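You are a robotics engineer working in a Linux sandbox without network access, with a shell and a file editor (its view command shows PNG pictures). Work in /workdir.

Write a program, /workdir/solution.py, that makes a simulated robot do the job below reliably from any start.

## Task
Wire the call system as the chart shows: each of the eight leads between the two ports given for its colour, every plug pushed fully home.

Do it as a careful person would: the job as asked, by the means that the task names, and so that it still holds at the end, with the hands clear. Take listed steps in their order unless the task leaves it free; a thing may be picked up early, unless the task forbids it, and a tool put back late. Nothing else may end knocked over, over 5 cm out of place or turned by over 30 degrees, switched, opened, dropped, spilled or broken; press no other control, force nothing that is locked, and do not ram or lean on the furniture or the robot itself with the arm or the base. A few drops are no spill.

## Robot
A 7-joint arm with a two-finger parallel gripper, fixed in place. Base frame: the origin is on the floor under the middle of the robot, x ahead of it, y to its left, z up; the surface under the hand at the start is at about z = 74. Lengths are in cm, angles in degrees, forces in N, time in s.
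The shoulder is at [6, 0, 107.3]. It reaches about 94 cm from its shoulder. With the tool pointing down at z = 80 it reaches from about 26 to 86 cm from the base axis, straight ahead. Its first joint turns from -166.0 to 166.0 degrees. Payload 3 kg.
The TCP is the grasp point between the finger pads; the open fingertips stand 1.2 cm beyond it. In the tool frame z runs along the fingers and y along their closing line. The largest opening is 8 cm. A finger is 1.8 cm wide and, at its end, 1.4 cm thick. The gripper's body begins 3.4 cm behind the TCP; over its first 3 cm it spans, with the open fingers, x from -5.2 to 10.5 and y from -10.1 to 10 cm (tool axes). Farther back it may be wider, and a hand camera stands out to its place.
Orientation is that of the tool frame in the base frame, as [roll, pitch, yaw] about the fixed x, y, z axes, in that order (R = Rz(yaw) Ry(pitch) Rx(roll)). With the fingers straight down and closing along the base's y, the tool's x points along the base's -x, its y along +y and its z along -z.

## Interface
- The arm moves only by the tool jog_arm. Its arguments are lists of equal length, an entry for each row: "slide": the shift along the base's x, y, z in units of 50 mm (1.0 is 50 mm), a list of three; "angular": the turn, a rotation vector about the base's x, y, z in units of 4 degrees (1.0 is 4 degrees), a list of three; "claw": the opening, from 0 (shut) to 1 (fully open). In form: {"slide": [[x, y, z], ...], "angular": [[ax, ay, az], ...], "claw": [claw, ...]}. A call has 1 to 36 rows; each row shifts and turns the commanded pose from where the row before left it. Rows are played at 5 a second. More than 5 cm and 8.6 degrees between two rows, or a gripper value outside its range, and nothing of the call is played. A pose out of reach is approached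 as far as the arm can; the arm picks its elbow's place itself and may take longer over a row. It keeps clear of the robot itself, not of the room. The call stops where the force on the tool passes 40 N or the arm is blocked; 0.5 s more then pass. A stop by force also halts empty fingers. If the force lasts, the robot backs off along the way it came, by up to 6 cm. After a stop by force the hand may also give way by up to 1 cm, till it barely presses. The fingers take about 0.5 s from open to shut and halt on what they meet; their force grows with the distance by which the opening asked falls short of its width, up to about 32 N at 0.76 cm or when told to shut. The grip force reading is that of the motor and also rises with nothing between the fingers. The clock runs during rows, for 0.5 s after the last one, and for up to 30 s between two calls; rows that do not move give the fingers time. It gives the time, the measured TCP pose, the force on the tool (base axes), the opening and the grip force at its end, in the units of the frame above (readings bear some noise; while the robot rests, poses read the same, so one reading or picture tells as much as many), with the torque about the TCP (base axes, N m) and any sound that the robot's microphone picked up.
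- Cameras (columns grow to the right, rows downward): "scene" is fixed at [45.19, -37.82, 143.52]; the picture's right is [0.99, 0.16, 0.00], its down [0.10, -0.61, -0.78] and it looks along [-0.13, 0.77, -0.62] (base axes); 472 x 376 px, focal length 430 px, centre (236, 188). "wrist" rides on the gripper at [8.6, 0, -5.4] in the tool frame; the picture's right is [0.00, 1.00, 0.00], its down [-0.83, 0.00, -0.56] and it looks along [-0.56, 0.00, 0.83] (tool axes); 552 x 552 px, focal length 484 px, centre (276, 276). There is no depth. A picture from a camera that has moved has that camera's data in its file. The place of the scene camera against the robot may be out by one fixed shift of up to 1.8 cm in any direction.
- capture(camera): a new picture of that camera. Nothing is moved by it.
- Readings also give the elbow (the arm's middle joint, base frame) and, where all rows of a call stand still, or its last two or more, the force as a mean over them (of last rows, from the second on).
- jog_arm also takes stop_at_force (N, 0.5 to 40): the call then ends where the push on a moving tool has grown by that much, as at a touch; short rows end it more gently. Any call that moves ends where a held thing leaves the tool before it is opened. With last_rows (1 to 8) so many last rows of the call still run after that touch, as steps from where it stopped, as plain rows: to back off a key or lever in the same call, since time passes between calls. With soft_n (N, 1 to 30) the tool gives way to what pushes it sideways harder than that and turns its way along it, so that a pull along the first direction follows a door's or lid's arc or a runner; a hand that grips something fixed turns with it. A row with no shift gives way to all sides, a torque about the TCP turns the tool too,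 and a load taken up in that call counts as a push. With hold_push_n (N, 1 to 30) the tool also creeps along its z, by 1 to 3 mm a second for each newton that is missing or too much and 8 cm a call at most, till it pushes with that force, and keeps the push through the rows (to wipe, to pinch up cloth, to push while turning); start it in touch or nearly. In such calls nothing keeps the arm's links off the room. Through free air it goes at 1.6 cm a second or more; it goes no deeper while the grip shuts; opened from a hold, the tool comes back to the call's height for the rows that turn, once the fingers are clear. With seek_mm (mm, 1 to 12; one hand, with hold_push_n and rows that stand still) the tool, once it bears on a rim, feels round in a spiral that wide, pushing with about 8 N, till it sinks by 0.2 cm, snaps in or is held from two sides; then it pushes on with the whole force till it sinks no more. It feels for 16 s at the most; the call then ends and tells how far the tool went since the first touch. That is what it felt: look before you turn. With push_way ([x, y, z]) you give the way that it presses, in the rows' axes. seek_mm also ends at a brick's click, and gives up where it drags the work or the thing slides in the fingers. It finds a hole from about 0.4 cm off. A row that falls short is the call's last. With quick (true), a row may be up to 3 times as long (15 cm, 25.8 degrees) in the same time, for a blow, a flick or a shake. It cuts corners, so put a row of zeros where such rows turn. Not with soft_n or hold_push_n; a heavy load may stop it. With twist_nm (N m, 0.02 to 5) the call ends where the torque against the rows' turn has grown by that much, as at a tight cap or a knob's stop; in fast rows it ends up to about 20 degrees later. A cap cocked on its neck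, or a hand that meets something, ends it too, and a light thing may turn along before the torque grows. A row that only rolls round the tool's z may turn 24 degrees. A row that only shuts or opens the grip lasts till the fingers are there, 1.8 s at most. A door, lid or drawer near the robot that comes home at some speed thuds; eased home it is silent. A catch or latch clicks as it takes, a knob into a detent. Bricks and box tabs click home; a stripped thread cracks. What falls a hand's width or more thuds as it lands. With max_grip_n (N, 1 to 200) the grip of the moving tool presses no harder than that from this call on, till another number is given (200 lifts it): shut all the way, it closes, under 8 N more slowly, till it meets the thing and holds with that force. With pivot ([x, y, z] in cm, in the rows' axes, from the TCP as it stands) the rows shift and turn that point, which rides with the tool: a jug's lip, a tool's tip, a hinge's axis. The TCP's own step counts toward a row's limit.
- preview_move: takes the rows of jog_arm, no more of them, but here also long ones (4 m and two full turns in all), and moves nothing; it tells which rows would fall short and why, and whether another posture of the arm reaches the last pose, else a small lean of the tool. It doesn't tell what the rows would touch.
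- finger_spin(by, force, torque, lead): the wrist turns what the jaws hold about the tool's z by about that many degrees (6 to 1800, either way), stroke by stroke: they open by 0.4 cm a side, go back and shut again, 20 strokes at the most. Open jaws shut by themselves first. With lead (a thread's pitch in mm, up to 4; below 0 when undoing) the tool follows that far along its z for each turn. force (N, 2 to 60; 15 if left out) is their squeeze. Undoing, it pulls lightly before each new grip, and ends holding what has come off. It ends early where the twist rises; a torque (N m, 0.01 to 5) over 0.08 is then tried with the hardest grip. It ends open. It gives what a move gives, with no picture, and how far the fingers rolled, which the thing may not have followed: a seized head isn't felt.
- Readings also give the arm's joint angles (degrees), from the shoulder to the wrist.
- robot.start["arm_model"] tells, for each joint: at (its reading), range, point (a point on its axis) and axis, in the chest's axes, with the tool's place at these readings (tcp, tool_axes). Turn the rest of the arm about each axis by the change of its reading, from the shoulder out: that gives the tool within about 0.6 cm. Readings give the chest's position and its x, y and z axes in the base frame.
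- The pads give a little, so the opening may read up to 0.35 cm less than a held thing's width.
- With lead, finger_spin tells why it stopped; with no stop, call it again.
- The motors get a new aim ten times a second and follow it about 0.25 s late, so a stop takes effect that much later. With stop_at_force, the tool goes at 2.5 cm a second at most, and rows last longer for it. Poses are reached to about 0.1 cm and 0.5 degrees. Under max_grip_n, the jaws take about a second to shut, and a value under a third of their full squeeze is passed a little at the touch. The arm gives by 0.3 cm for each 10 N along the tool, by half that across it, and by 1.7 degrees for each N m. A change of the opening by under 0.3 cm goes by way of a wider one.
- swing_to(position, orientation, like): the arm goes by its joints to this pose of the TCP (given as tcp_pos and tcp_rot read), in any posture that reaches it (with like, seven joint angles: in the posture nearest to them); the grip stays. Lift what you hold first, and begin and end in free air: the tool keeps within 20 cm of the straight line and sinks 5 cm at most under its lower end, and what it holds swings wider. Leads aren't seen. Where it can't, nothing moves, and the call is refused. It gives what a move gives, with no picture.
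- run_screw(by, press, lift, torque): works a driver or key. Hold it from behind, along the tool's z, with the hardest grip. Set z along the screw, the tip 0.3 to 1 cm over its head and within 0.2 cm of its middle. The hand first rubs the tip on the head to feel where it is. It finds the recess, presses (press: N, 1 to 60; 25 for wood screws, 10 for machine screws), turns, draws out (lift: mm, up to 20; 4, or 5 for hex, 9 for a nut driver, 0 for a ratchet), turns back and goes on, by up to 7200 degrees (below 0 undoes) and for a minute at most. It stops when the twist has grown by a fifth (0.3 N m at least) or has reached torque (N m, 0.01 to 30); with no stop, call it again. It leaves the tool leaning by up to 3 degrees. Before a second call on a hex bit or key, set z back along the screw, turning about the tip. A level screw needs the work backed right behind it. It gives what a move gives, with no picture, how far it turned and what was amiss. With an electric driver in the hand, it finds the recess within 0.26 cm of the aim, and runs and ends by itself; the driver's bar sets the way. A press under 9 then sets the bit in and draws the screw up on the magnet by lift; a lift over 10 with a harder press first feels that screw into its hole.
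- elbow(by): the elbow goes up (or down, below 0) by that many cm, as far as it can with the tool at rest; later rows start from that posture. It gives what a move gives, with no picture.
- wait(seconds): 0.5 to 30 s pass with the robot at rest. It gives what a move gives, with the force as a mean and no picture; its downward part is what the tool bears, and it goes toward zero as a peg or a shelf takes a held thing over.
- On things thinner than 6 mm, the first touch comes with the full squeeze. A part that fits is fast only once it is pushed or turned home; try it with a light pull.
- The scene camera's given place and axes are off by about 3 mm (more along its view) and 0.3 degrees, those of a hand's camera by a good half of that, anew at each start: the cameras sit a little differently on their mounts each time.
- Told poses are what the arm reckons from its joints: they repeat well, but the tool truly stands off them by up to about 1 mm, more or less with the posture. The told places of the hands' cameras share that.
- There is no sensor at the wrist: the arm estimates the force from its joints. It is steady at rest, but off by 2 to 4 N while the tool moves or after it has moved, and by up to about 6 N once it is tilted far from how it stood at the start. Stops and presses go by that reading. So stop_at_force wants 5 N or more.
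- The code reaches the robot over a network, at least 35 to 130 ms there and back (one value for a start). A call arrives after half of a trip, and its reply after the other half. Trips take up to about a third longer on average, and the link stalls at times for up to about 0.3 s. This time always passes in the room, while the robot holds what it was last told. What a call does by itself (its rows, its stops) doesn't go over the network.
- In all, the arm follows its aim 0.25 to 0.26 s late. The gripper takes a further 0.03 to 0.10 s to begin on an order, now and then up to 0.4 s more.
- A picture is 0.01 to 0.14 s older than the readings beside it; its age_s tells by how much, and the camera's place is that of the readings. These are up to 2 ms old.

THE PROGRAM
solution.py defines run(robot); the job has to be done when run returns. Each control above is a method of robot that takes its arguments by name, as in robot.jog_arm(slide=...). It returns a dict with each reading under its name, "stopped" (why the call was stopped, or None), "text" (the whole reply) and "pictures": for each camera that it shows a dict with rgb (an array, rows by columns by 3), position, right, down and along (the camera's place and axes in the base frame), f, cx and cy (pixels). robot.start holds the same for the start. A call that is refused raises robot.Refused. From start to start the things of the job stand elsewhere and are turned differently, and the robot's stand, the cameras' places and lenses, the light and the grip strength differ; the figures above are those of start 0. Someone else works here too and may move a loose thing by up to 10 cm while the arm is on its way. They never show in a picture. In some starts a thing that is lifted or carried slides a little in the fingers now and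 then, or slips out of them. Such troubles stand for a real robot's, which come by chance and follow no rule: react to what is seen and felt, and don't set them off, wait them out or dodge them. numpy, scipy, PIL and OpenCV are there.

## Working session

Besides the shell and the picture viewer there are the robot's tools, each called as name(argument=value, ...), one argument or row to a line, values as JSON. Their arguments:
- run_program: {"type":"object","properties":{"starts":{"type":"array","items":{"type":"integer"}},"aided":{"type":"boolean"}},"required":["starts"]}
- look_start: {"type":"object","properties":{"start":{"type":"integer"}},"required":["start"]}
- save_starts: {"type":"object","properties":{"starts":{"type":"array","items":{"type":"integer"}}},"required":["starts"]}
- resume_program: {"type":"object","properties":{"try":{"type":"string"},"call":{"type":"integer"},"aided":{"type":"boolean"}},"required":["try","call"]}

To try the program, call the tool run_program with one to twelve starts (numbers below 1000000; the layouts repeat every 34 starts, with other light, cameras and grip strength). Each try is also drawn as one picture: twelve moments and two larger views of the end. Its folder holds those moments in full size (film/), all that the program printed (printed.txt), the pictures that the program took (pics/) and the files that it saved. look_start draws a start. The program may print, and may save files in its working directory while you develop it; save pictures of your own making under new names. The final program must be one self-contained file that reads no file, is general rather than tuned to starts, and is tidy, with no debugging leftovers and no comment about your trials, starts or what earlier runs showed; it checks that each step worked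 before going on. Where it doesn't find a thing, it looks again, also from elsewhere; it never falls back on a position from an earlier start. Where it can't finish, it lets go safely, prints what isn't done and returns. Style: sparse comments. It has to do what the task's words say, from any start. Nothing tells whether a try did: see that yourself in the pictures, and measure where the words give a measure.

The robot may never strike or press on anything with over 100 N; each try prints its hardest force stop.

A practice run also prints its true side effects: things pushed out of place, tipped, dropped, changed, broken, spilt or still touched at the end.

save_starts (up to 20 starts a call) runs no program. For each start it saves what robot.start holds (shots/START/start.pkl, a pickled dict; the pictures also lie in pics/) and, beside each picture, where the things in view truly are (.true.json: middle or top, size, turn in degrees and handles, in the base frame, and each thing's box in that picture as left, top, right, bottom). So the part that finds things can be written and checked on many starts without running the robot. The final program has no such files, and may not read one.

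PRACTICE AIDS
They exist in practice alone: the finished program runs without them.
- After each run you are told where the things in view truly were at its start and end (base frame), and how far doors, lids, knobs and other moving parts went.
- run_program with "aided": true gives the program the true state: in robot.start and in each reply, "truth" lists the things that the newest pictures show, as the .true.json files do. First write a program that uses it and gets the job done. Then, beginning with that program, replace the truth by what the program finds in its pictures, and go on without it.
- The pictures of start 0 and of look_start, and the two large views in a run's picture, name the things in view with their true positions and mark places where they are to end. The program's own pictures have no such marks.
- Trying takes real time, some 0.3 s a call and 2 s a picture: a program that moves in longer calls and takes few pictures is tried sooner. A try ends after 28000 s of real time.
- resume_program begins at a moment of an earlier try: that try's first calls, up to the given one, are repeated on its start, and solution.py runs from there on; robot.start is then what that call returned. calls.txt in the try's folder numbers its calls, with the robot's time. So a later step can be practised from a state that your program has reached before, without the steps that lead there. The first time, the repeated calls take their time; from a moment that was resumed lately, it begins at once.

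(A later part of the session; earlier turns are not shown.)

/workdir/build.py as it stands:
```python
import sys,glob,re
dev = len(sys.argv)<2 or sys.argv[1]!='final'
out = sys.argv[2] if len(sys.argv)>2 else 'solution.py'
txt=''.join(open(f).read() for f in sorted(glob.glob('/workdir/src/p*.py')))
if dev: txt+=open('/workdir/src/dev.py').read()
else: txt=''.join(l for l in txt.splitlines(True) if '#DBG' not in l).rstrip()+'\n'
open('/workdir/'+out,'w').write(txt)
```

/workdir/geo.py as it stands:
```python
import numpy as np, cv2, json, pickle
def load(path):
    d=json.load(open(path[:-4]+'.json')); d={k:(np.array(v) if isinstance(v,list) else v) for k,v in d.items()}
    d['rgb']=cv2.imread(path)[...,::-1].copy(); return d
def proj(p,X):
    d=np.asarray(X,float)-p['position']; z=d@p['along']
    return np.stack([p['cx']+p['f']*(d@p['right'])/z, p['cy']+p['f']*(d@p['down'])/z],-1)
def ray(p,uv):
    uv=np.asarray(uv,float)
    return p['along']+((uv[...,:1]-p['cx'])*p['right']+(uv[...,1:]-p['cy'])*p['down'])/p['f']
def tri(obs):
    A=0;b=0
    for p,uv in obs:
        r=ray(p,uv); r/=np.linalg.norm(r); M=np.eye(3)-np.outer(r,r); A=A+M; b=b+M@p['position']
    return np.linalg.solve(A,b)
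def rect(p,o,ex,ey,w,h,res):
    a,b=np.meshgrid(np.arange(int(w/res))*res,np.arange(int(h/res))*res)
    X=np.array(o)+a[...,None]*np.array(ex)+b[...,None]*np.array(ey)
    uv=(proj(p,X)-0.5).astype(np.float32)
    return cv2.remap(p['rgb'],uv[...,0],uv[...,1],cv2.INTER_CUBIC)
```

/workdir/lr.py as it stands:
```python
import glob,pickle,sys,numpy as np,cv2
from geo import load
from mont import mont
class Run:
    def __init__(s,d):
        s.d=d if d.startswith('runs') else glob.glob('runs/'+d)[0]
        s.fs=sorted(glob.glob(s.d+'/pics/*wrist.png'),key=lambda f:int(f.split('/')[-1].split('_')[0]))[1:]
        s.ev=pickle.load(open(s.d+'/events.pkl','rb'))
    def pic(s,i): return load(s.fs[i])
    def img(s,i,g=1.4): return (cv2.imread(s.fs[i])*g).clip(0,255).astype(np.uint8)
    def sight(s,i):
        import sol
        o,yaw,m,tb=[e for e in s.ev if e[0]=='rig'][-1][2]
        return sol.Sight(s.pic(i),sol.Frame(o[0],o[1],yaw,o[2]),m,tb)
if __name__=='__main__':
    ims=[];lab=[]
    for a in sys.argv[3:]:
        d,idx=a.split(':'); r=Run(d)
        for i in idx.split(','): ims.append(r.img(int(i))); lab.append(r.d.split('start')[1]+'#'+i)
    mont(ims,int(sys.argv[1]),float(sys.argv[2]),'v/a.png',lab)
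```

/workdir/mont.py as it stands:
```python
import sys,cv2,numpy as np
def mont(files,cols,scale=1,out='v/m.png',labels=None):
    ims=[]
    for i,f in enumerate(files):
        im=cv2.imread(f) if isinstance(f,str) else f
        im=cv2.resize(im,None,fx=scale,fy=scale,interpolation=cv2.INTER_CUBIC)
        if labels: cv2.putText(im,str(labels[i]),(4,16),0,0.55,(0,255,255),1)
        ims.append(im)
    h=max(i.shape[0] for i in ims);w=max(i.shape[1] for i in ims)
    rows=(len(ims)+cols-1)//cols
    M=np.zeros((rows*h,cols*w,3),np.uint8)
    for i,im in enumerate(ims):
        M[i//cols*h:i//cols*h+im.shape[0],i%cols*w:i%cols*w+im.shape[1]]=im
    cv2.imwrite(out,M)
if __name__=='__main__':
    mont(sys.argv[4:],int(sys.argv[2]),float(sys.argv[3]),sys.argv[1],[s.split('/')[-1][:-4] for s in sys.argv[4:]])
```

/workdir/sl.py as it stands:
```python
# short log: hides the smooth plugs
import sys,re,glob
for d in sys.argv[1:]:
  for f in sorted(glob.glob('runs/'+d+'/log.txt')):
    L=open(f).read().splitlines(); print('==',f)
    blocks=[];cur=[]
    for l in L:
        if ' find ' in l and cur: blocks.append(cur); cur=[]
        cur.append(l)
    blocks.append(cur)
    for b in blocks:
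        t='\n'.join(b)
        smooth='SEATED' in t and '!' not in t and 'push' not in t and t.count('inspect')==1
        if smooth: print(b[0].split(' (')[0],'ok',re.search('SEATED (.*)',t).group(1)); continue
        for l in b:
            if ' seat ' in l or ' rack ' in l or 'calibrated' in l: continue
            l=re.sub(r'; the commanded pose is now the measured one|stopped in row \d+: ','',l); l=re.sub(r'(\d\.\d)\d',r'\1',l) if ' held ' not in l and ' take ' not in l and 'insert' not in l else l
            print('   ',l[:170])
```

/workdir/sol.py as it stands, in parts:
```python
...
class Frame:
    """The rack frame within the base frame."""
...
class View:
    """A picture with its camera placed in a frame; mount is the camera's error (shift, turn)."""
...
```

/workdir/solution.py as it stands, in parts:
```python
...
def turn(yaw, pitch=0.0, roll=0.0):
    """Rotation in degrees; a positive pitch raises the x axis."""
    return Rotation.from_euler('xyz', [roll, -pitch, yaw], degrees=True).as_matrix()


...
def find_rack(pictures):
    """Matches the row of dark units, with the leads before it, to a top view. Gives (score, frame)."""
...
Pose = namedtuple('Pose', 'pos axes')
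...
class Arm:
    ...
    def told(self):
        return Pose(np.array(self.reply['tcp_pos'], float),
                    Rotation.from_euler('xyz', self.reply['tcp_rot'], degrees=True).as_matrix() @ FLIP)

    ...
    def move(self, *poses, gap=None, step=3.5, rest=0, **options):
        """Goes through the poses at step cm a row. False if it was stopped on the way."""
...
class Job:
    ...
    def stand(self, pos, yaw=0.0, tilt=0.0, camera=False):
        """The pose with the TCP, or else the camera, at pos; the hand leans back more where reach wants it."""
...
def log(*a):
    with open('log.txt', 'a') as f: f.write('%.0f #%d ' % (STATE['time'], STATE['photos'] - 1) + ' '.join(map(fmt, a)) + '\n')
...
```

```bash
cd /workdir && python3 sl.py 014_start8 014_start11 014_start21 014_start29 | grep -v -e ' held ' -e ' find .*((' -e ' ok ' -e lifted | cut -c1-135 | sed -e 's/(truth.*//' -e 's/rel \[[^]]*\]//' -e 's/it sank.*//' | awk '{$1=$1};1' | grep -v ' inspect ' | head -220
```

```text
== runs/014_start8/log.txt
124 #29 grip 3.1 skew 12.0 gap 3.0 lean 6
132 #32 grip 0.1 skew 0.0 gap 2.1 lean 6
141 #32 take 1.51 [-0.00 0.07 0.05] (0.80 -2.00 0.30)
152 #34 insert True [-0.01 0.08 -0.08] (0.44 0.44 0.04)
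152 #34 SEATED power NET 3
163 #38 grip 3.5 skew 12.0 gap 3.0 lean 13
169 #41 pinch 3.2 [-16.1 -34.0 1.5] [-9.7 18.0] gap 2.1 head 10.2 behind 10.1
178 #45 grip 3.3 skew 0.0 gap 2.5 lean 6
184 #48 pinch 3.5 [-16.1 -34.0 1.5] [-7.6 18.0] gap 2.2 head 12.3 behind 10.1
193 #52 grip 3.7 skew 12.0 gap 3.0 lean 13
200 #55 pinch 3.4 [-16.1 -34.0 1.5] [-7.7 18.0] gap 2.2 head 12.2 behind 10.1
274 #72 grip 1.8 skew -32.0 gap 3.9 lean 20
282 #75 grip 2.4 skew 32.0 gap 3.5 lean 20
290 #78 pinch 0.1 [-19.0 -10.7 1.2] [-32.3 -0.0] gap 1.5 head -32.3 behind 5.1
300 #78 take 0.31 [0.06 0.04 0.05] (-0.70 0.00 2.00)
302 #79 spot [-12.0 -6.0 1.7] 0.1
514 #120 grip 1.5 skew 32.0 gap 3.4 lean 6
521 #123 grip 0.0 skew 0.0 gap 2.1 lean 6
531 #123 take 1.09 [0.02 0.11 0.06] (1.30 -0.50 -1.10)
543 #125 insert True [-0.12 0.03 0.06] (0.45 0.46 0.03)
543 #125 SEATED computer SOUND 12
616 #141 grip none
623 #144 pinch 0.2 [-9.1 23.5 1.2] [2.9 0.0] gap 1.5 head 2.9 behind 6.6
630 #144 take 0.29 [-0.01 -0.01 0.05] (0.60 0.60 0.60)
633 #145 spot [-15.0 37.0 1.7] 0.6
684 #156 grip 3.7 skew 12.0 gap 2.5 lean 13
690 #159 pinch 3.2 [-16.1 -34.0 1.5] [-9.8 18.0] gap 2.3 head 10.1 behind 10.1
698 #163 grip 3.6 skew 12.0 gap 2.5 lean 13
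705 #166 pinch 3.4 [-16.1 -34.0 1.5] [-7.9 18.0] gap 2.2 head 12.0 behind 10.1
714 #170 grip 3.9 skew 12.0 gap 2.5 lean 6
720 #173 pinch 3.4 [-16.0 -34.0 1.5] [-7.8 18.0] gap 2.2 head 12.2 behind 10.1
== runs/014_start11/log.txt
128 #29 grip 0.6 skew 12.0 gap 2.5 lean 20
138 #29 take 1.48 [-0.04 0.05 0.10] (-0.90 0.80 1.30)
143 #31 lost
333 #65 grip 4.3 skew 0.0 gap 2.5 lean 20
340 #68 pinch 0.1 [-18.9 -16.1 1.2] [-2.8 -0.0] gap 1.7 head -2.8 behind 4.6
346 #68 !move [-19.0 -16.1 1.2] None (0.1 -0.1 0.8) the force on the tool passed its limit at 40 N (the readings are from after t
347 #68 take 0.00 [-0.08 -0.03 0.06] (0.00 -0.10 0.60)
452 #90 grip 6.9 skew -22.0 gap 3.0 lean 6
459 #93 grip 0.3 skew -12.0 gap 3.0 lean 20
469 #93 take 1.52 [-0.04 0.02 0.08] (-0.20 0.30 -0.50)
481 #95 insert True [0.14 -0.05 -0.03] (0.47 -0.50 0.04)
481 #95 SEATED sound USB 11
492 #99 grip 1.7 skew -12.0 gap 2.5 lean 6
499 #102 pinch 0.8 [-10.6 29.6 1.3] [13.5 0.0] gap 1.5 head 13.5 behind 3.1
508 #102 take 0.43 [0.05 0.04 0.23] (0.20 0.50 4.10)
510 #103 spot [-12.0 36.0 1.7] 0.2
526 #108 grip 0.4 skew 0.0 gap 2.9 lean 6
534 #108 take 1.83 [0.06 -0.01 -0.05] (-1.10 0.80 0.50)
546 #112 grip 0.4 skew 0.0 gap 2.9 lean 6
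555 #112 take 1.83 [0.02 0.00 0.09] (-0.60 -0.20 1.50)
636 #129 grip 13.3 skew -32.0 gap 2.9 lean 13
643 #132 grip 19.3 skew 32.0 gap 3.4 lean 20
651 #135 pinch 0.2 [-25.2 24.1 1.2] [-8.2 -0.0] gap 1.5 head -8.2 behind 7.1
660 #135 take 0.27 [0.00 -0.00 0.03] (-2.60 -1.20 3.70)
662 #136 spot [-19.0 30.0 1.7] 0.6
712 #147 grip 11.2 skew 0.0 gap 1.6 lean 6
718 #150 pinch 0.1 [-21.5 24.0 1.2] [-38.1 -0.0] gap 1.6 head -38.1 behind 4.6
726 #150 take 0.31 [0.02 0.04 0.06] (-0.60 0.60 3.50)
729 #151 spot [-8.0 26.0 1.7] 0.6
747 #156 grip 0.0 skew 0.0 gap 2.1 lean 6
754 #156 take 1.09 [0.05 -0.05 0.05] (-1.60 0.20 1.60)
772 #158 insert False [0.16 0.04 0.07] (0.23 -0.33 -0.09)
773 #158 push False [0.0 0.0 0.0] (-10.3 6.2 2.7)
774 #158 push True [-0.2 -0.0 0.1] (-16.6 10.4 3.4)
774 #158 SEATED sound SCREEN 15
786 #162 grip 1.9 skew 32.0 gap 4.2 lean 20
792 #165 pinch 0.1 [-14.4 34.6 1.4] [59.1 0.0] gap 1.9 head 59.1 behind 4.1
801 #165 take 0.27 [0.00 0.07 -0.04] (-0.40 -0.50 0.30)
803 #166 spot [-13.0 43.0 1.7] 0.3
814 #167 !move [-14.7 40.2 13.5] None (3.3 -11.3 -5.8) the force on the tool passed its limit at 61 N (the readings are from afte
818 #169 !move [-14.4 43.5 8.8] None (-2.8 -11.0 -2.8) the force on the tool passed its limit at 46 N (the readings are from afte
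820 #171 grip 0.0 skew 0.0 gap 2.7 lean 6
829 #171 take 1.52 [-0.04 0.11 0.24] (0.30 -5.00 3.90)
836 #171 !move [-15.4 6.2 14.1] pop (0.4 1.6 0.1) None
855 #173 insert True [-0.15 -0.08 0.28] (0.65 -0.55 -0.28)
855 #173 SEATED computer USB 16
== runs/014_start21/log.txt
162 #35 grip 3.2 skew 0.0 gap 2.5 lean 6
168 #38 pinch 3.0 [-12.3 -32.5 1.3] [-25.4 9.0] gap 1.5 head -25.4 behind 7.1
177 #42 grip 3.4 skew 0.0 gap 2.5 lean 6
183 #45 pinch 2.9 [-12.3 -32.5 1.2] [-27.4 -0.0] gap 1.5 head -27.4 behind 7.1
192 #49 grip 3.3 skew 0.0 gap 2.5 lean 6
198 #52 pinch 2.7 [-11.0 -33.2 1.2] [-25.6 -0.0] gap 1.5 head -25.6 behind 5.6
273 #68 grip 2.8 skew 0.0 gap 2.1 lean 6
282 #71 grip 0.2 skew 0.0 gap 2.1 lean 13
292 #71 take 1.52 [0.06 -0.03 -0.02] (0.20 0.30 -1.70)
302 #73 insert True [-0.05 -0.01 -0.07] (0.60 0.02 0.04)
302 #73 SEATED hub NET 1 6
313 #77 grip 1.1 skew 0.0 gap 2.5 lean 6
320 #80 pinch 0.7 [-7.9 -10.5 1.2] [14.4 0.0] gap 1.5 head 14.4 behind 2.6
326 #80 !move [-7.7 -10.5 1.7] None (0.4 -0.6 1.3) the force on the tool changed by as much as was asked; the commanded pose now
326 #80 take -1 [0.10 0.01 0.48] (0.40 -0.60 1.30)
337 #84 grip 1.4 skew 0.0 gap 2.5 lean 20
344 #87 pinch 0.5 [-7.7 -10.5 1.2] [16.1 0.0] gap 1.5 head 16.1 behind 2.6
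350 #87 !move [-7.5 -10.4 1.7] None (0.5 0.0 0.7) the force on the tool changed by as much as was asked; the commanded pose now l
350 #87 take -1 [0.15 0.02 0.52] (0.50 0.00 0.70)
360 #91 grip 1.3 skew 0.0 gap 2.5 lean 20
366 #94 pinch 0.7 [-7.6 -10.4 1.2] [16.8 0.0] gap 1.5 head 16.8 behind 2.6
372 #94 take -1 [0.11 0.04 0.43] (-1.80 1.60 8.80)
512 #122 grip 1.6 skew 0.0 gap 1.6 lean 20
520 #125 grip 4.1 skew 0.0 gap 1.6 lean 13
528 #128 pinch 0.1 [-11.4 11.0 1.2] [-13.2 -0.0] gap 1.5 head -13.2 behind 5.1
535 #128 !move [-11.4 11.1 1.3] None (-0.3 0.0 -0.7) the force on the tool passed its limit at 40 N (the readings are from after
535 #128 take 0.30 [-0.00 0.06 0.08] (-0.30 0.00 -0.70)
538 #129 spot [-12.0 1.0 1.7] 0.3
555 #134 grip 1.7 skew 0.0 gap 2.1 lean 20
561 #137 grip 0.0 skew 0.0 gap 2.1 lean 6
569 #137 take 1.09 [-0.09 -0.01 0.07] (0.70 0.90 -0.80)
580 #139 insert True [-0.12 0.01 0.01] (0.95 0.02 0.02)
580 #139 SEATED computer SOUND 11
598 #145 grip 7.2 skew -12.0 gap 2.0 lean 20
605 #148 pinch 0.3 [-12.5 2.0 1.2] [-6.6 -0.0] gap 1.5 head -6.6 behind 8.1
612 #148 !move [-12.4 2.0 1.2] None (-0.2 -0.1 0.0) the force on the tool passed its limit at 40 N (the readings are from after t
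612 #148 take 0.30 [0.02 0.02 0.08] (-0.20 -0.10 0.00)
614 #149 spot [-12.0 -3.0 1.7] 0.1
663 #160 grip 11.6 skew 32.0 gap 3.4 lean 18
670 #163 grip 0.0 skew 0.0 gap 2.1 lean 6
679 #163 take 1.09 [0.04 0.02 0.01] (0.00 1.10 -1.60)
688 #165 insert True [-0.06 -0.01 -0.01] (0.92 0.01 0.03)
688 #165 SEATED sound SCREEN 13
699 #169 grip 12.9 skew 22.0 gap 2.9 lean 18
706 #172 pinch 0.2 [-11.5 34.4 1.2] [2.8 0.0] gap 1.5 head 2.8 behind 7.6
713 #172 take 0.26 [-0.02 0.07 0.07] (-1.80 -1.80 2.40)
716 #173 spot [-12.0 39.0 1.7] 0.1
771 #184 grip 3.7 skew 0.0 gap 2.1 lean 6
777 #187 pinch 3.0 [-12.8 -32.3 1.2] [-25.6 -0.0] gap 1.5 head -25.6 behind 7.6
786 #191 grip 3.4 skew 0.0 gap 2.1 lean 6
792 #194 pinch 2.7 [-12.3 -32.5 1.3] [-27.6 9.0] gap 1.6 head -27.6 behind 7.1
801 #198 grip 3.7 skew 0.0 gap 2.1 lean 13
807 #201 pinch 2.7 [-11.4 -33.0 1.2] [-25.5 -0.0] gap 1.5 head -25.5 behind 6.1
816 #205 grip 1.0 skew 0.0 gap 2.5 lean 20
825 #205 take 1.52 [0.04 0.06 0.19] (-0.80 1.20 2.80)
829 #207 lost
840 #211 grip 2.4 skew 0.0 gap 2.1 lean 20
846 #214 pinch 0.9 [-13.9 -12.5 1.2] [22.2 0.0] gap 1.5 head 22.2 behind 9.6
853 #214 !move [-13.9 -12.4 1.6] None (-1.1 0.6 1.7) the force on the tool changed by as much as was asked; the commanded pose no
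853 #214 take -1 [0.01 0.07 0.46] (-1.10 0.60 1.70)
== runs/014_start29/log.txt
122 #29 grip 0.8 skew 0.0 gap 2.1 lean 20
130 #32 grip 0.0 skew 0.0 gap 2.5 lean 6
138 #32 take 1.51 [0.01 -0.00 -0.03] (-0.10 -1.00 0.80)
149 #34 insert True [0.00 0.09 -0.08] (0.61 -0.04 0.05)
149 #34 SEATED power NET 3
159 #38 grip 3.6 skew -12.0 gap 2.5 lean 20
166 #41 pinch 0.2 [-13.0 -37.2 1.2] [29.2 0.0] gap 1.5 head 29.2 behind 8.1
173 #41 take 0.26 [-0.04 0.01 0.03] (-1.70 -0.70 4.30)
176 #42 spot [-12.0 -50.0 1.7] 0.4
193 #47 grip 3.2 skew 12.0 gap 2.5 lean 20
199 #50 pinch 0.1 [-10.6 -33.9 3.3] [-56.3 -0.0] gap 1.7 head -56.3 behind 5.6
207 #50 take 0.26 [-0.01 0.01 -0.00] (-1.00 -1.30 0.10)
209 #51 spot [-12.0 -43.0 1.7] 0.3
318 #74 grip 8.9 skew 0.0 gap 2.1 lean 20
326 #77 grip 0.0 skew 0.0 gap 2.5 lean 6
335 #77 take 1.51 [0.04 0.01 0.06] (0.70 -0.20 1.00)
345 #79 insert True [-0.05 0.01 -0.06] (0.92 -0.02 0.05)
345 #79 SEATED hub NET 1 7
357 #84 grip 7.0 skew -12.0 gap 2.5 lean 20
363 #87 pinch 0.1 [-13.2 -9.2 1.2] [5.6 0.0] gap 1.5 head 5.6 behind 5.1
369 #87 take 0.29 [0.06 -0.07 0.01] (-0.90 0.50 1.80)
372 #88 spot [-12.0 -4.0 1.7] 0.1
416 #99 grip 0.0 skew 0.0 gap 2.9 lean 13
423 #99 take 1.91 [-0.07 -0.06 0.03] (-1.60 0.70 -1.00)
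441 #101 insert False [4.91 6.26 -7.73] None
444 #102 spot [-11.0 18.0 2.0] 0.4
458 #107 grip 0.0 skew 0.0 gap 2.9 lean 6
466 #107 take 1.91 [-0.04 0.00 0.01] (-1.50 -0.80 1.30)
483 #109 insert False [9.46 5.36 -6.40] None
485 #110 spot [-8.0 14.0 1.9] 0.7
501 #115 grip 0.0 skew 0.0 gap 2.9 lean 6
508 #115 take 1.91 [0.06 0.07 0.11] (-0.30 -1.60 0.80)
526 #117 insert False [7.18 6.32 -7.58] None
529 #118 spot [-11.0 19.0 2.0] 0.5
667 #147 grip 0.0 skew 0.0 gap 2.1 lean 6
676 #147 take 1.10 [0.05 0.04 0.06] (-0.50 0.10 0.40)
693 #149 insert False [5.79 10.50 -5.51] None
695 #150 spot [-12.0 30.0 2.0] 0.0
708 #155 grip 0.0 skew 0.0 gap 2.1 lean 6
716 #155 take -1 [-0.04 -0.23 0.79] (-0.40 -0.70 1.00)
726 #159 grip 0.0 skew 0.0 gap 2.1 lean 6
733 #159 take -1 [-0.02 -0.22 0.82] (1.10 -1.30 1.00)
744 #163 grip 18.9 skew 0.0 gap 2.5 lean 20
749 #166 grip 6.4 skew 0.0 gap 2.5 lean 20
755 #169 pinch 1.3 [-19.1 18.7 1.2] [7.9 0.0] gap 1.2 head 7.9 behind 10.1
761 #169 take -1 [0.02 0.12 0.29] (-1.00 -4.40 7.50)
768 #172 pinch 1.8 [-9.8 8.8 1.3] [-10.4 9.0] gap 1.7 head -10.4 behind 3.6
776 #176 grip 16.9 skew 0.0 gap 2.5 lean 6
783 #179 grip 4.8 skew 0.0 gap 2.5 lean 20
790 #182 pinch 1.3 [-19.1 18.7 1.2] [-31.8 -0.0] gap 2.8 head 8.1 behind 10.1
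798 #182 take 0.29 [0.04 0.02 0.25] (-1.10 -3.40 7.90)
801 #183 spot [-13.0 1.0 1.7] 0.6
821 #188 grip 0.9 skew 0.0 gap 2.6 lean 13
830 #188 take 0.00 [0.00 -0.06 -0.08] (-0.80 -1.80 1.10)
842 #192 grip 0.0 skew 0.0 gap 2.1 lean 6
853 #192 take 1.10 [-0.01 -0.03 0.08] (0.50 0.00 0.30)
871 #194 insert False [11.86 8.39 -6.94] None
873 #195 spot [-12.0 32.0 2.0] 0.0
877 #196 !move [-16.6 31.6 10.4] thud (0.1 0.0 0.6) None
886 #200 grip 0.0 skew 0.0 gap 2.1 lean 6
896 #200 take 1.10 [0.01 -0.05 0.05] (-0.40 1.30 1.30)
913 #202 insert False [12.99 7.71 -4.73] None
915 #203 spot [-10.0 32.0 2.0] 0.0
928 #208 grip 0.0 skew 0.0 gap 2.1 lean 6
939 #208 take 1.10 [-0.04 -0.04 -0.00] (-1.90 -0.70 1.30)
954 #210 insert False [13.77 7.61 -4.61] None
957 #211 spot [-10.0 32.0 1.9] 0.0
961 #212 !move [-17.8 32.3 9.0] thud (-0.7 -0.2 0.8) None
```

```bash
cd /workdir && python3 build.py dev sol.py && python3 vg.py 4 0.7 014_start1:140,156 014_start3:71,100,142 014_start8:41 014_start21:38,80
```

```text
(no output)
```

View /workdir/v/a.png

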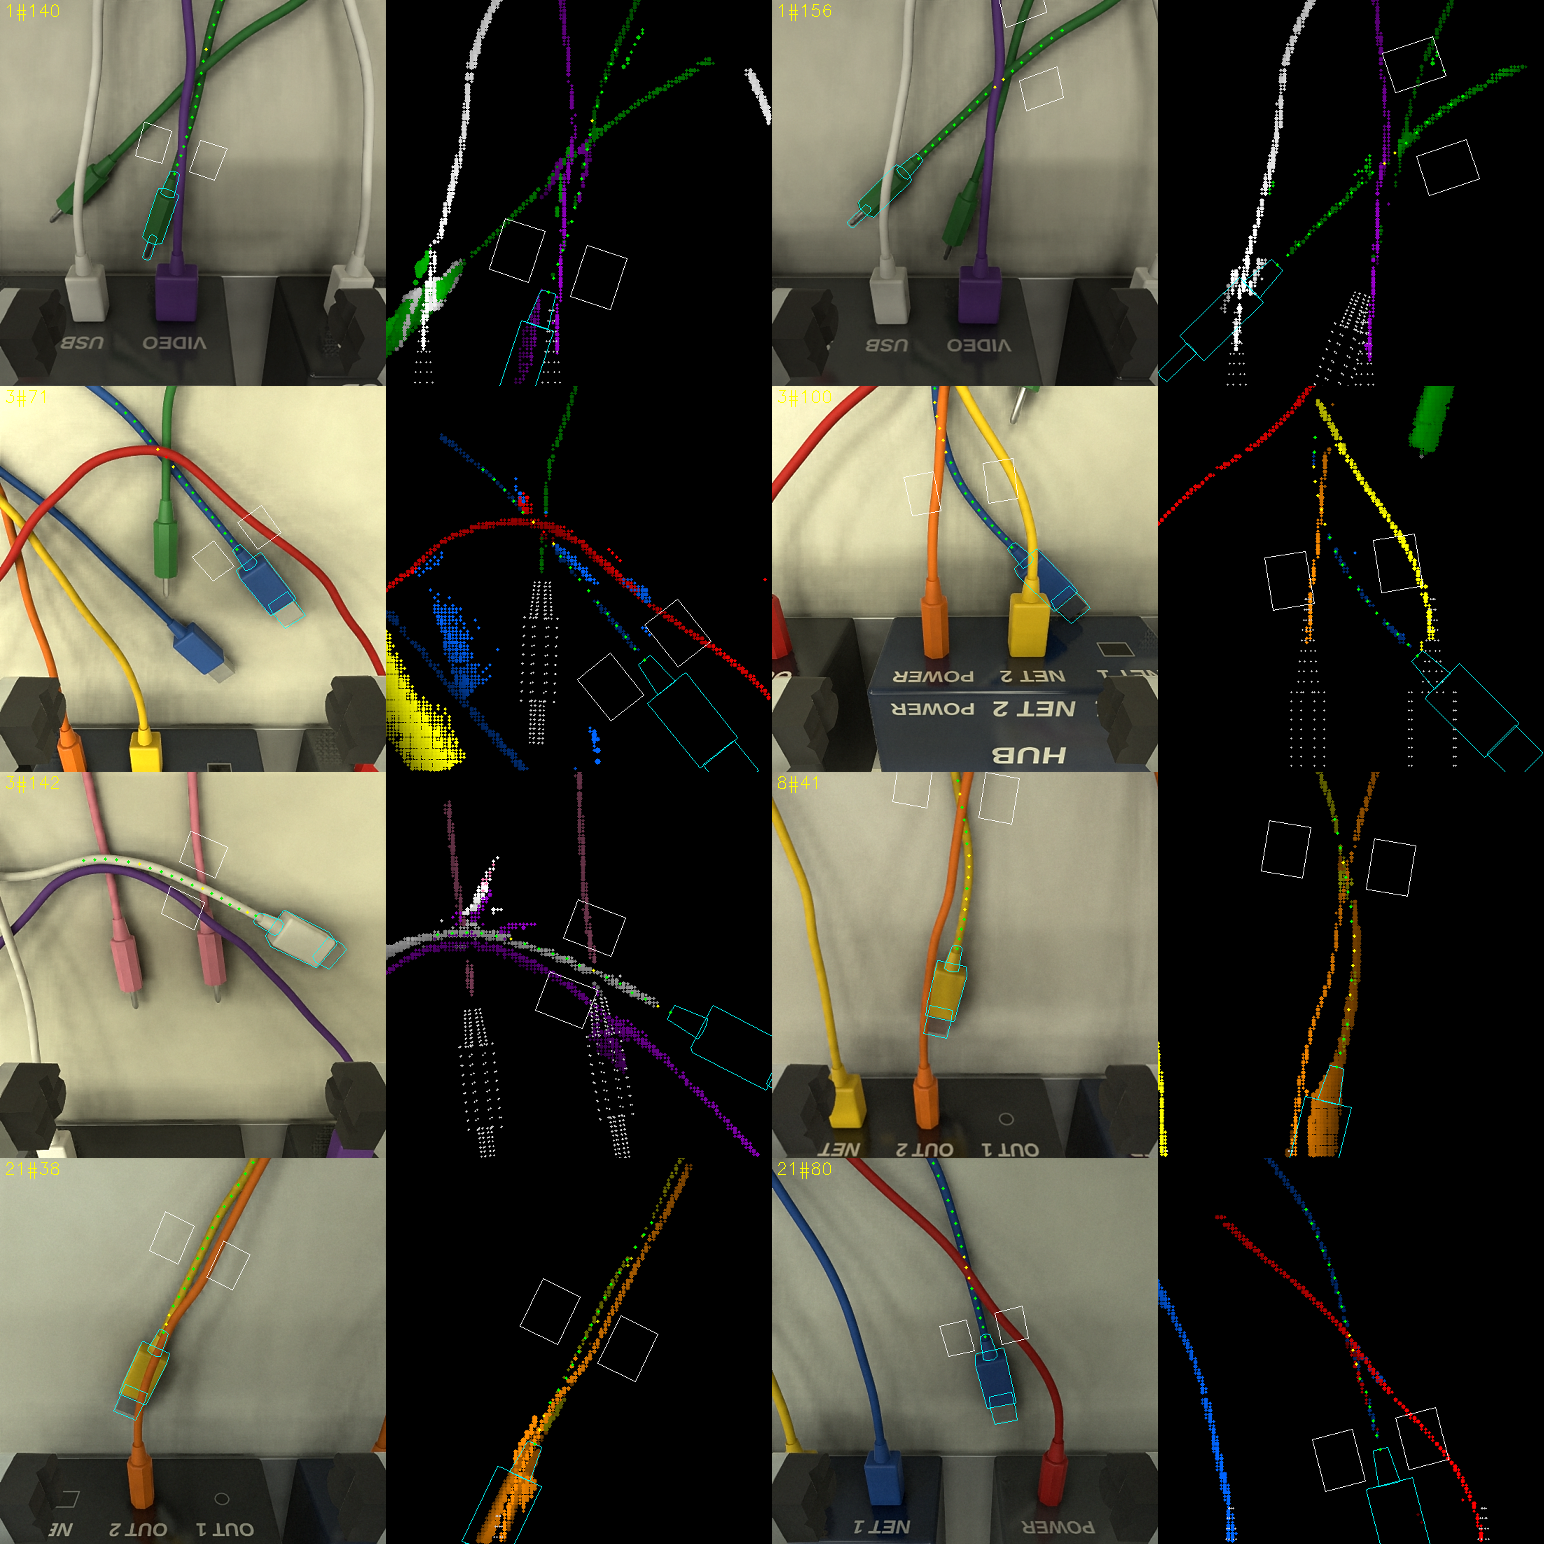

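View /workdir/runs/014_start29/film.png

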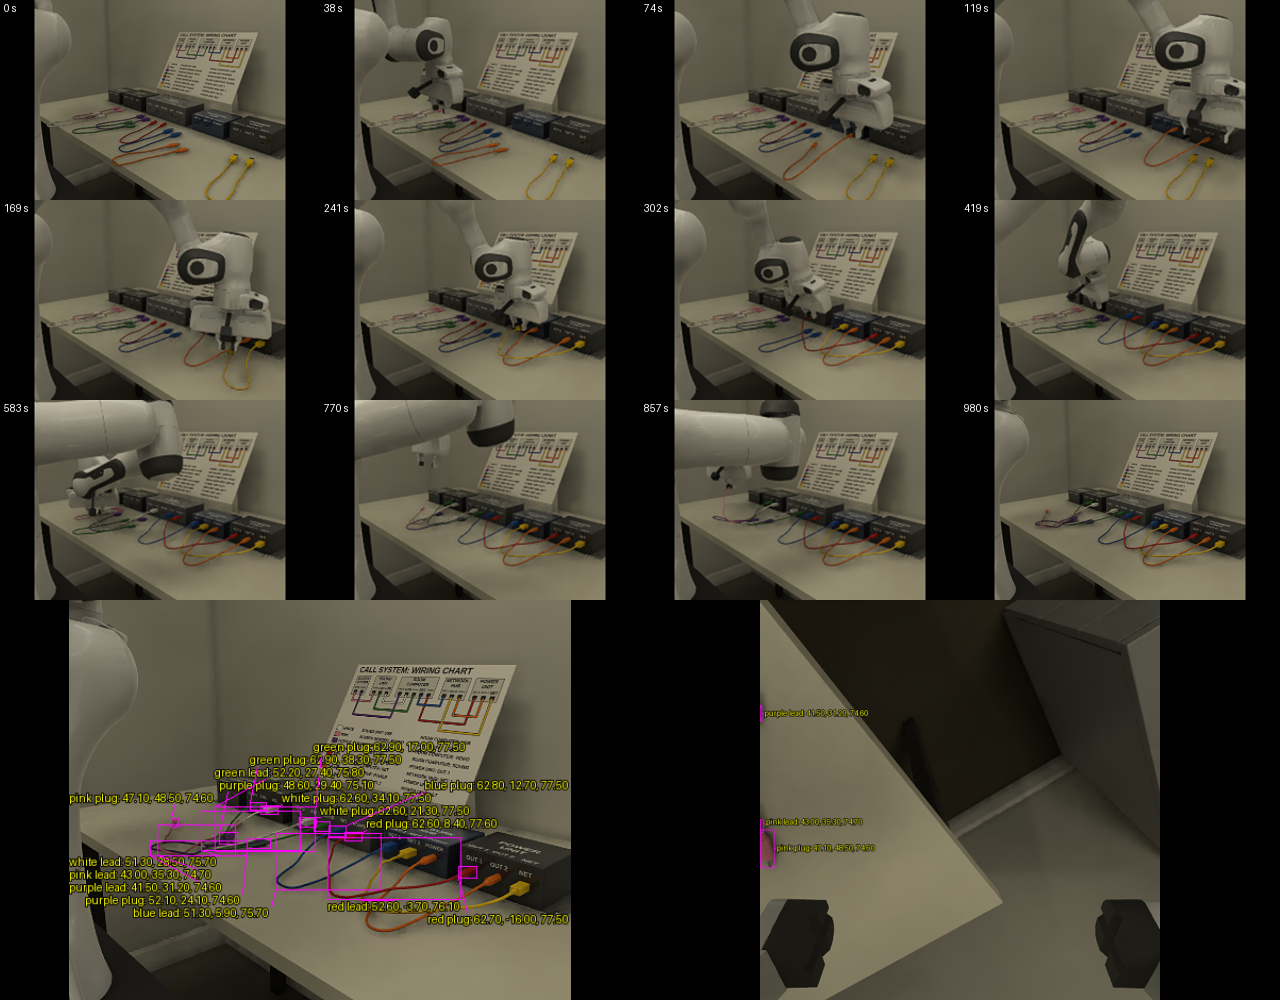

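```bash
cd /workdir && awk '$2>420 && $2<445' runs/014_start29/calls.txt; python3 - <<'EOF'
import pickle
s=pickle.load(open('shots/29/start.pkl','rb'))
print({k:v for k,v in s['arm_model'].items()}); print(s['joint angles'])
EOF
ls runs/014_start29/pics | sed -n 200,204p; cat $(ls runs/014_start29/pics/*wrist.json | sed -n 102p)
```

```text
289 422.0 s jog_arm
290 423.2 s jog_arm
291 427.2 s jog_arm
292 427.3 s capture
293 428.0 s jog_arm
294 428.1 s capture
295 428.9 s jog_arm
296 441.4 s jog_arm
297 443.8 s jog_arm
298 443.8 s capture
{'at': [62.23, -15.2, 0.57, 134.74, 0.08, 60.39, 62.78], 'range': [[-164.0, 164.0], [-99.0, 99.0], [-164.0, 164.0], [6.0, 174.0], [-164.0, 164.0], [-33.0, 179.0], [-209.0, 119.0]], 'point': [[6.0, 0.0, 0.0], [6.0, 0.0, 0.0], [2.14, -7.33, 30.5], [5.78, -0.25, 32.66], [22.95, 33.06, 20.9], [22.95, 33.06, 20.9], [27.0, 40.89, 10.21]], 'axis': [[0.0, 0.0, 1.0], [-0.8848, 0.4659, 0.0], [-0.1221, -0.2319, 0.965], [-0.8892, 0.4574, -0.0026], [0.3991, 0.773, -0.4931], [-0.8889, 0.4581, -0.0013], [0.0017, 0.0004, -1.0]], 'slides': [False, False, False, False, False, False, False], 'tcp': [27.01, 40.89, 0.21], 'tool_axes': [[-1.0, 0.0008, -0.0017], [0.0008, 1.0, 0.0004], [0.0017, 0.0004, -1.0]]}
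[62.2, -15.2, 0.6, 134.7, 0.1, 60.4, 62.8]
319_wrist.png
321_wrist.json
321_wrist.png
323_wrist.json
323_wrist.png
{"position": [46.67, 45.33, 90.79], "right": [0.0486, 0.9988, 0.0049], "down": [0.6764, -0.0366, 0.7357], "along": [0.7349, -0.0324, -0.6773], "f": 484.2, "cx": 276.0, "cy": 276.0, "age_s": 0.048}
```

```bash
cd /workdir && cp solution.py keep_dev.py && cat >> solution.py <<'EOF'

def run(robot):
    job = Job(robot); arm = job.arm
    _, arm.frame = find_rack([robot.start['pictures']['scene']])
    def show(tag):
        r = arm.reply; log(tag, np.round(r['joint angles']).astype(int).tolist(), np.array(r['elbow']), r['time'])
    arm.move(Pose(np.r_[arm.pose().pos[:2], 23], arm.pose().axes)); show('start')
    for k, y in enumerate([-30, -20, -36, 0, 15, 30, 12, 35, 10, 30]):
        x = -12
        arm.move(job.stand([-17, y, 23], tilt=-10))
        for pose in [job.stand([x - 10, y + s * 6, 15], -s * 14, 0, True) for s in (1, -1)] + [job.stand([x - 3.5, y, 16.5], 0, -8, True)]:
            arm.move(pose)
        arm.move(Pose(np.array([x, y, 6.]), turn(25, 6)), Pose(np.array([-6, y + 5, 9.]), turn(0, 6)), rest=2); show('loop %d' % y)
        if k in (5, 9):
            arm.reply = robot.elbow(by=20); show('elbow'); log(arm.reply['text'][:60], arm.reply['stopped'], arm.told().pos - arm.aim.pos)
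    arm.move(Pose(np.array([-5, 40, 20.]), turn(0, 0)), Pose(np.array([-5, 62, 20.]), turn(0, 0))); show('far'); log(arm.reply['text'][:900], list(arm.reply))
    arm.move(Pose(np.array([-5, 30, 20.]), turn(0, 0))); show('back'); log(arm.pose().pos, arm.reply['text'][:200])
    arm.reply = robot.elbow(by=20); show('elbow')
    arm.reply = robot.elbow(by=20); show('elbow')
EOF
```

```text
(no output)
```

run_program(
  starts=[29],
  aided=true,
)

```text
start 29: the program ran to its end; ended at 106 s after 57 calls; force stops 0; side effects: none; picture: runs/015_start29/film.png
truly, at the start (base frame, cm): white lead middle [36.0, 40.6, 74.3]; white plug middle [47.9, 41.5, 74.6], turned -96.0 degrees; white plug middle [47.5, 37.1, 74.6], turned -96.0 degrees; pink lead middle [46.7, 42.4, 74.4]; pink plug middle [59.0, 43.6, 74.6], turned -97.0 degrees; pink plug middle [58.5, 39.2, 74.6], turned -97.0 degrees; purple lead middle [47.4, 25.6, 74.4]; purple plug middle [59.3, 26.2, 74.6], turned -102.0 degrees; purple plug middle [58.4, 21.9, 74.6], turned -102.0 degrees; green lead middle [39.5, 25.8, 74.3]; green plug middle [51.5, 23.2, 74.6], turned -113.0 degrees; green plug middle [49.8, 19.1, 74.6], turned -113.0 degrees; red lead middle [47.3, 11.6, 74.3]; red plug middle [58.3, 16.6, 74.6], turned -76.0 degrees; red plug middle [59.3, 12.3, 74.6], turned -76.0 degrees; blue lead middle [43.8, 4.6, 74.3]
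truly, at the end (base frame, cm): white lead middle [36.0, 40.6, 74.3]; white plug middle [47.9, 41.5, 74.6], turned -96.0 degrees; white plug middle [47.5, 37.1, 74.6], turned -96.0 degrees; pink lead middle [46.7, 42.4, 74.4]; pink plug middle [59.0, 43.6, 74.6], turned -97.0 degrees; pink plug middle [58.5, 39.2, 74.6], turned -97.0 degrees; purple lead middle [47.4, 25.6, 74.4]; purple plug middle [59.3, 26.2, 74.6], turned -102.0 degrees; purple plug middle [58.4, 21.9, 74.6], turned -102.0 degrees; green lead middle [39.5, 25.8, 74.3]; green plug middle [51.5, 23.2, 74.6], turned -113.0 degrees; green plug middle [49.8, 19.1, 74.6], turned -113.0 degrees; red lead middle [47.3, 11.6, 74.3]; red plug middle [58.3, 16.6, 74.6], turned -76.0 degrees; red plug middle [59.3, 12.3, 74.6], turned -76.0 degrees; blue lead middle [43.8, 4.6, 74.3]
```

```bash
cd /workdir && cp keep_dev.py solution.py; cat runs/015_start29/log.txt
```

```text
4 #-1 start (61 -6 2 143 0 44 63) [8.00 4.19 139.61] 4.40
16 #-1 loop -30 (18 26 -30 130 34 25 -40) [26.60 2.30 132.50] 15.90
24 #-1 loop -20 (30 24 -30 133 32 22 -28) [24.99 6.01 133.21] 24.50
34 #-1 loop -36 (10 28 -29 126 35 28 -46) [27.80 -0.07 131.71] 33.60
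43 #-1 loop 0 (46 26 -26 130 22 23 2) [22.80 11.99 132.59] 43.30
52 #-1 loop 15 (57 33 -26 116 21 30 18) [21.90 17.78 129.60] 51.90
61 #-1 loop 30 (63 46 -25 94 20 40 31) [21.70 23.19 124.01] 60.70
61 #-1 elbow (57 44 -18 94 12 39 35) [23.21 21.71 124.60] 61.70
61 #-1 time: 61.7
tcp_pos: [59.09, 45.94, 82.96]
tcp_rot: [180.0, 6 None [0.10 -0.07 -0.06]
71 #-1 loop 12 (50 30 -21 120 16 27 18) [22.80 15.40 130.72] 71.10
80 #-1 loop 35 (59 50 -18 84 14 44 38) [23.29 23.69 121.72] 80.10
89 #-1 loop 10 (51 30 -23 122 19 27 14) [22.49 15.22 130.99] 89.40
98 #-1 loop 30 (61 45 -22 94 18 41 32) [22.21 22.82 124.21] 98.20
98 #-1 elbow (55 44 -15 94 9 40 37) [23.70 21.30 124.61] 99.30
98 #-1 time: 99.3
tcp_pos: [59.08, 46.06, 83.01]
tcp_rot: [-179.8,  None [0.07 0.06 0.00]
102 #-1 far (50 72 -10 23 10 86 46) [27.90 24.11 109.39] 101.50
102 #-1 time: 101.5
tcp_pos: [60.0, 59.54, 93.92]
tcp_rot: [-179.9, 0.4, 180.0]
contact_force: [-1.4, -0.3, 0.6]
ft_torque: [0.28, -0.16, -0.1]
finger_gap: 8.0
gripper_force: 0.1
joint angles: [50.4, 71.9, -10.5, 22.7, 9.7, 85.5, 46.3]
elbow: [27.9, 24.11, 109.39]
out of reach, approached as far as the arm can: row 7 (row 7: the arm is stretched; short by 0.9 cm and 0.0 degrees)
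joints allow a turn about the tool's z of: [70.0, -260.0]
chest position: [0.01, 0.0, 107.3]
chest axes: [[1.0, 0.0, 0.0], [0.0, 1.0, 0.0], [0.0, 0.0, 1.0]] (stopped text time tcp_pos tcp_rot contact_force ft_torque finger_gap gripper_force joint angles elbow out of reach, approached as far as the arm can joints allow a turn about the tool's z of chest position chest axes truth pictures)
104 #-1 back (40 19 -13 114 6 47 23) [21.01 9.89 134.61] 104.50
104 #-1 [-5.07 16.58 19.98] time: 104.5
tcp_pos: [59.93, 27.58, 93.98]
tcp_rot: [179.8, 0.4, -179.8]
contact_force: [0.5, -1.1, -0.6]
ft_torque: [0.47, -0.13, 0.01]
finger_gap: 8.0
gripper_force: 0.0
joint angles: [39.6, 19.0, -
104 #-1 elbow (40 19 -13 114 6 47 23) [20.99 9.99 134.59] 105.30
104 #-1 elbow (40 19 -13 114 6 47 23) [20.99 9.99 134.59] 106.20
```

```bash
cd /workdir && sed -n '/^78[0-9] /,$p' runs/014_start11/log.txt | grep -v ' seat ' | cut -c1-170 | head -24; python3 lr.py 4 0.7 014_start11:159,162,165,166,167,168,169,170,171,172,173,180
```

```text
780 #159 find white 1 (([-11.88 37.67 0.53 58.01] 0.76))
786 #162 inspect white [-11.86 37.83 1.05 55.22 -0.25 57.22] 0.76 (truth ([-11.78 37.75 1.09] 51.00 90))
786 #162 grip 1.93 rel [-1.57 1.00 0.95] skew 32.00 gap 4.22 lean 20
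792 #165 pinch 0.15 [-14.40 34.65 1.41] [59.16 0.00] gap 1.91 head 59.16 behind 4.10
801 #165 take 0.27 [0.00 0.07 -0.04] (-0.40 -0.50 0.30)
803 #166 lifted 0.27 (-0.30 -0.80 -0.90)
803 #166 spot [-13.00 43.00 1.70] 0.39
814 #167   !move [-14.75 40.27 13.54] None (3.30 -11.30 -5.80) stopped in row 3: the force on the tool passed its limit at 61 N (the readings are from after the stop); th
814 #168 find white 1 (([-13.93 45.25 0.54 48.33] 0.89))
818 #169   !move [-14.44 43.51 8.87] None (-2.80 -11.00 -2.80) stopped in row 4: the force on the tool passed its limit at 46 N (the readings are from after the stop); th
820 #171 inspect white [-13.61 45.29 0.47 47.50 -9.96 15.68] 0.75 (truth ([-13.69 45.32 0.79] 48.00 90))
820 #171 grip 0.07 rel [-0.46 0.27 0.97] skew 0.00 gap 2.76 lean 6
829 #171 take 1.52 [-0.04 0.11 0.24] (0.30 -5.00 3.90)
836 #171   !move [-15.47 6.20 14.13] pop (0.40 1.60 0.10) None
836 #172 held [0.26 0.00 -1.33 0.00 -6.00 0.00] 1.52 true in hand [0.18 0.15 -1.17] (-0.00 100)
838 #173 held [0.26 0.00 -1.33 0.00 -6.00 0.00] 1.52 true in hand [0.22 0.11 -1.15] (-0.00 103)
855 #173 insert True [-0.15 -0.08 0.28] (0.65 -0.55 -0.28) it sank and bears again, or is h
855 #173 SEATED computer USB 16
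```

View /workdir/v/a.png

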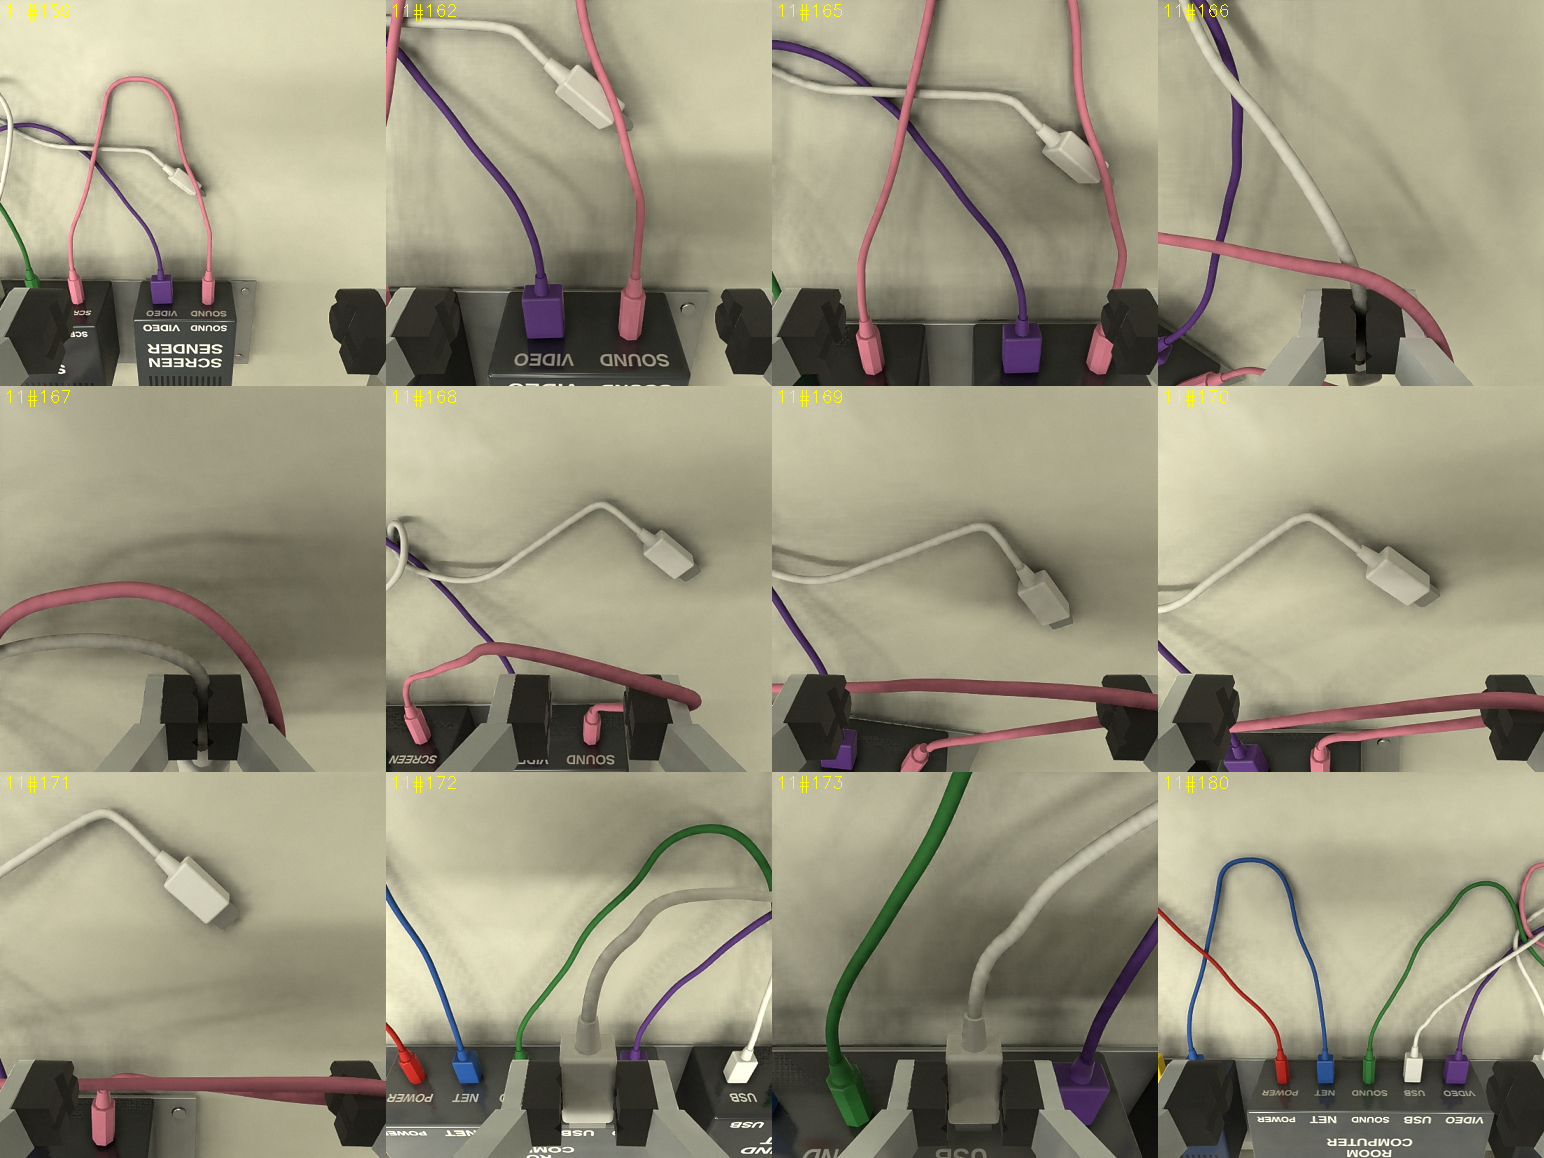

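```bash
cd /workdir && cat > seq.py <<'EOF'
import sys,re; from sol import *; from lr import *
def tops(d,lo=0,hi=999):
    r=Run(d); ims=[];lab=[]
    for l in open(r.d+'/log.txt'):
        m=re.match(r'\d+ #(\d+) find (\w+)',l)
        if m and lo<=int(m.group(1))<=hi:
            i=int(m.group(1)); o,yaw,mt,tb=[e for e in r.ev if e[0]=='rig'][-1][2]; v=View(r.pic(i),Frame(o[0],o[1],yaw,o[2]),mt)
            ims.append(r.img(i)[:470]); lab.append('#%d %s y%.0f'%(i,m.group(2),v.pos[1]))
    return ims,lab
ims=[];lab=[]
for a in sys.argv[3:]:
    d,*rg=a.split(':'); i,l=tops(d,*map(int,rg)); ims+=i; lab+=l
mont(ims,int(sys.argv[1]),float(sys.argv[2]),'v/a.png',lab)
EOF
python3 seq.py 6 0.48 014_start3:0:75 014_start3:115:190 014_start11:0:160
```

```text
(no output)
```

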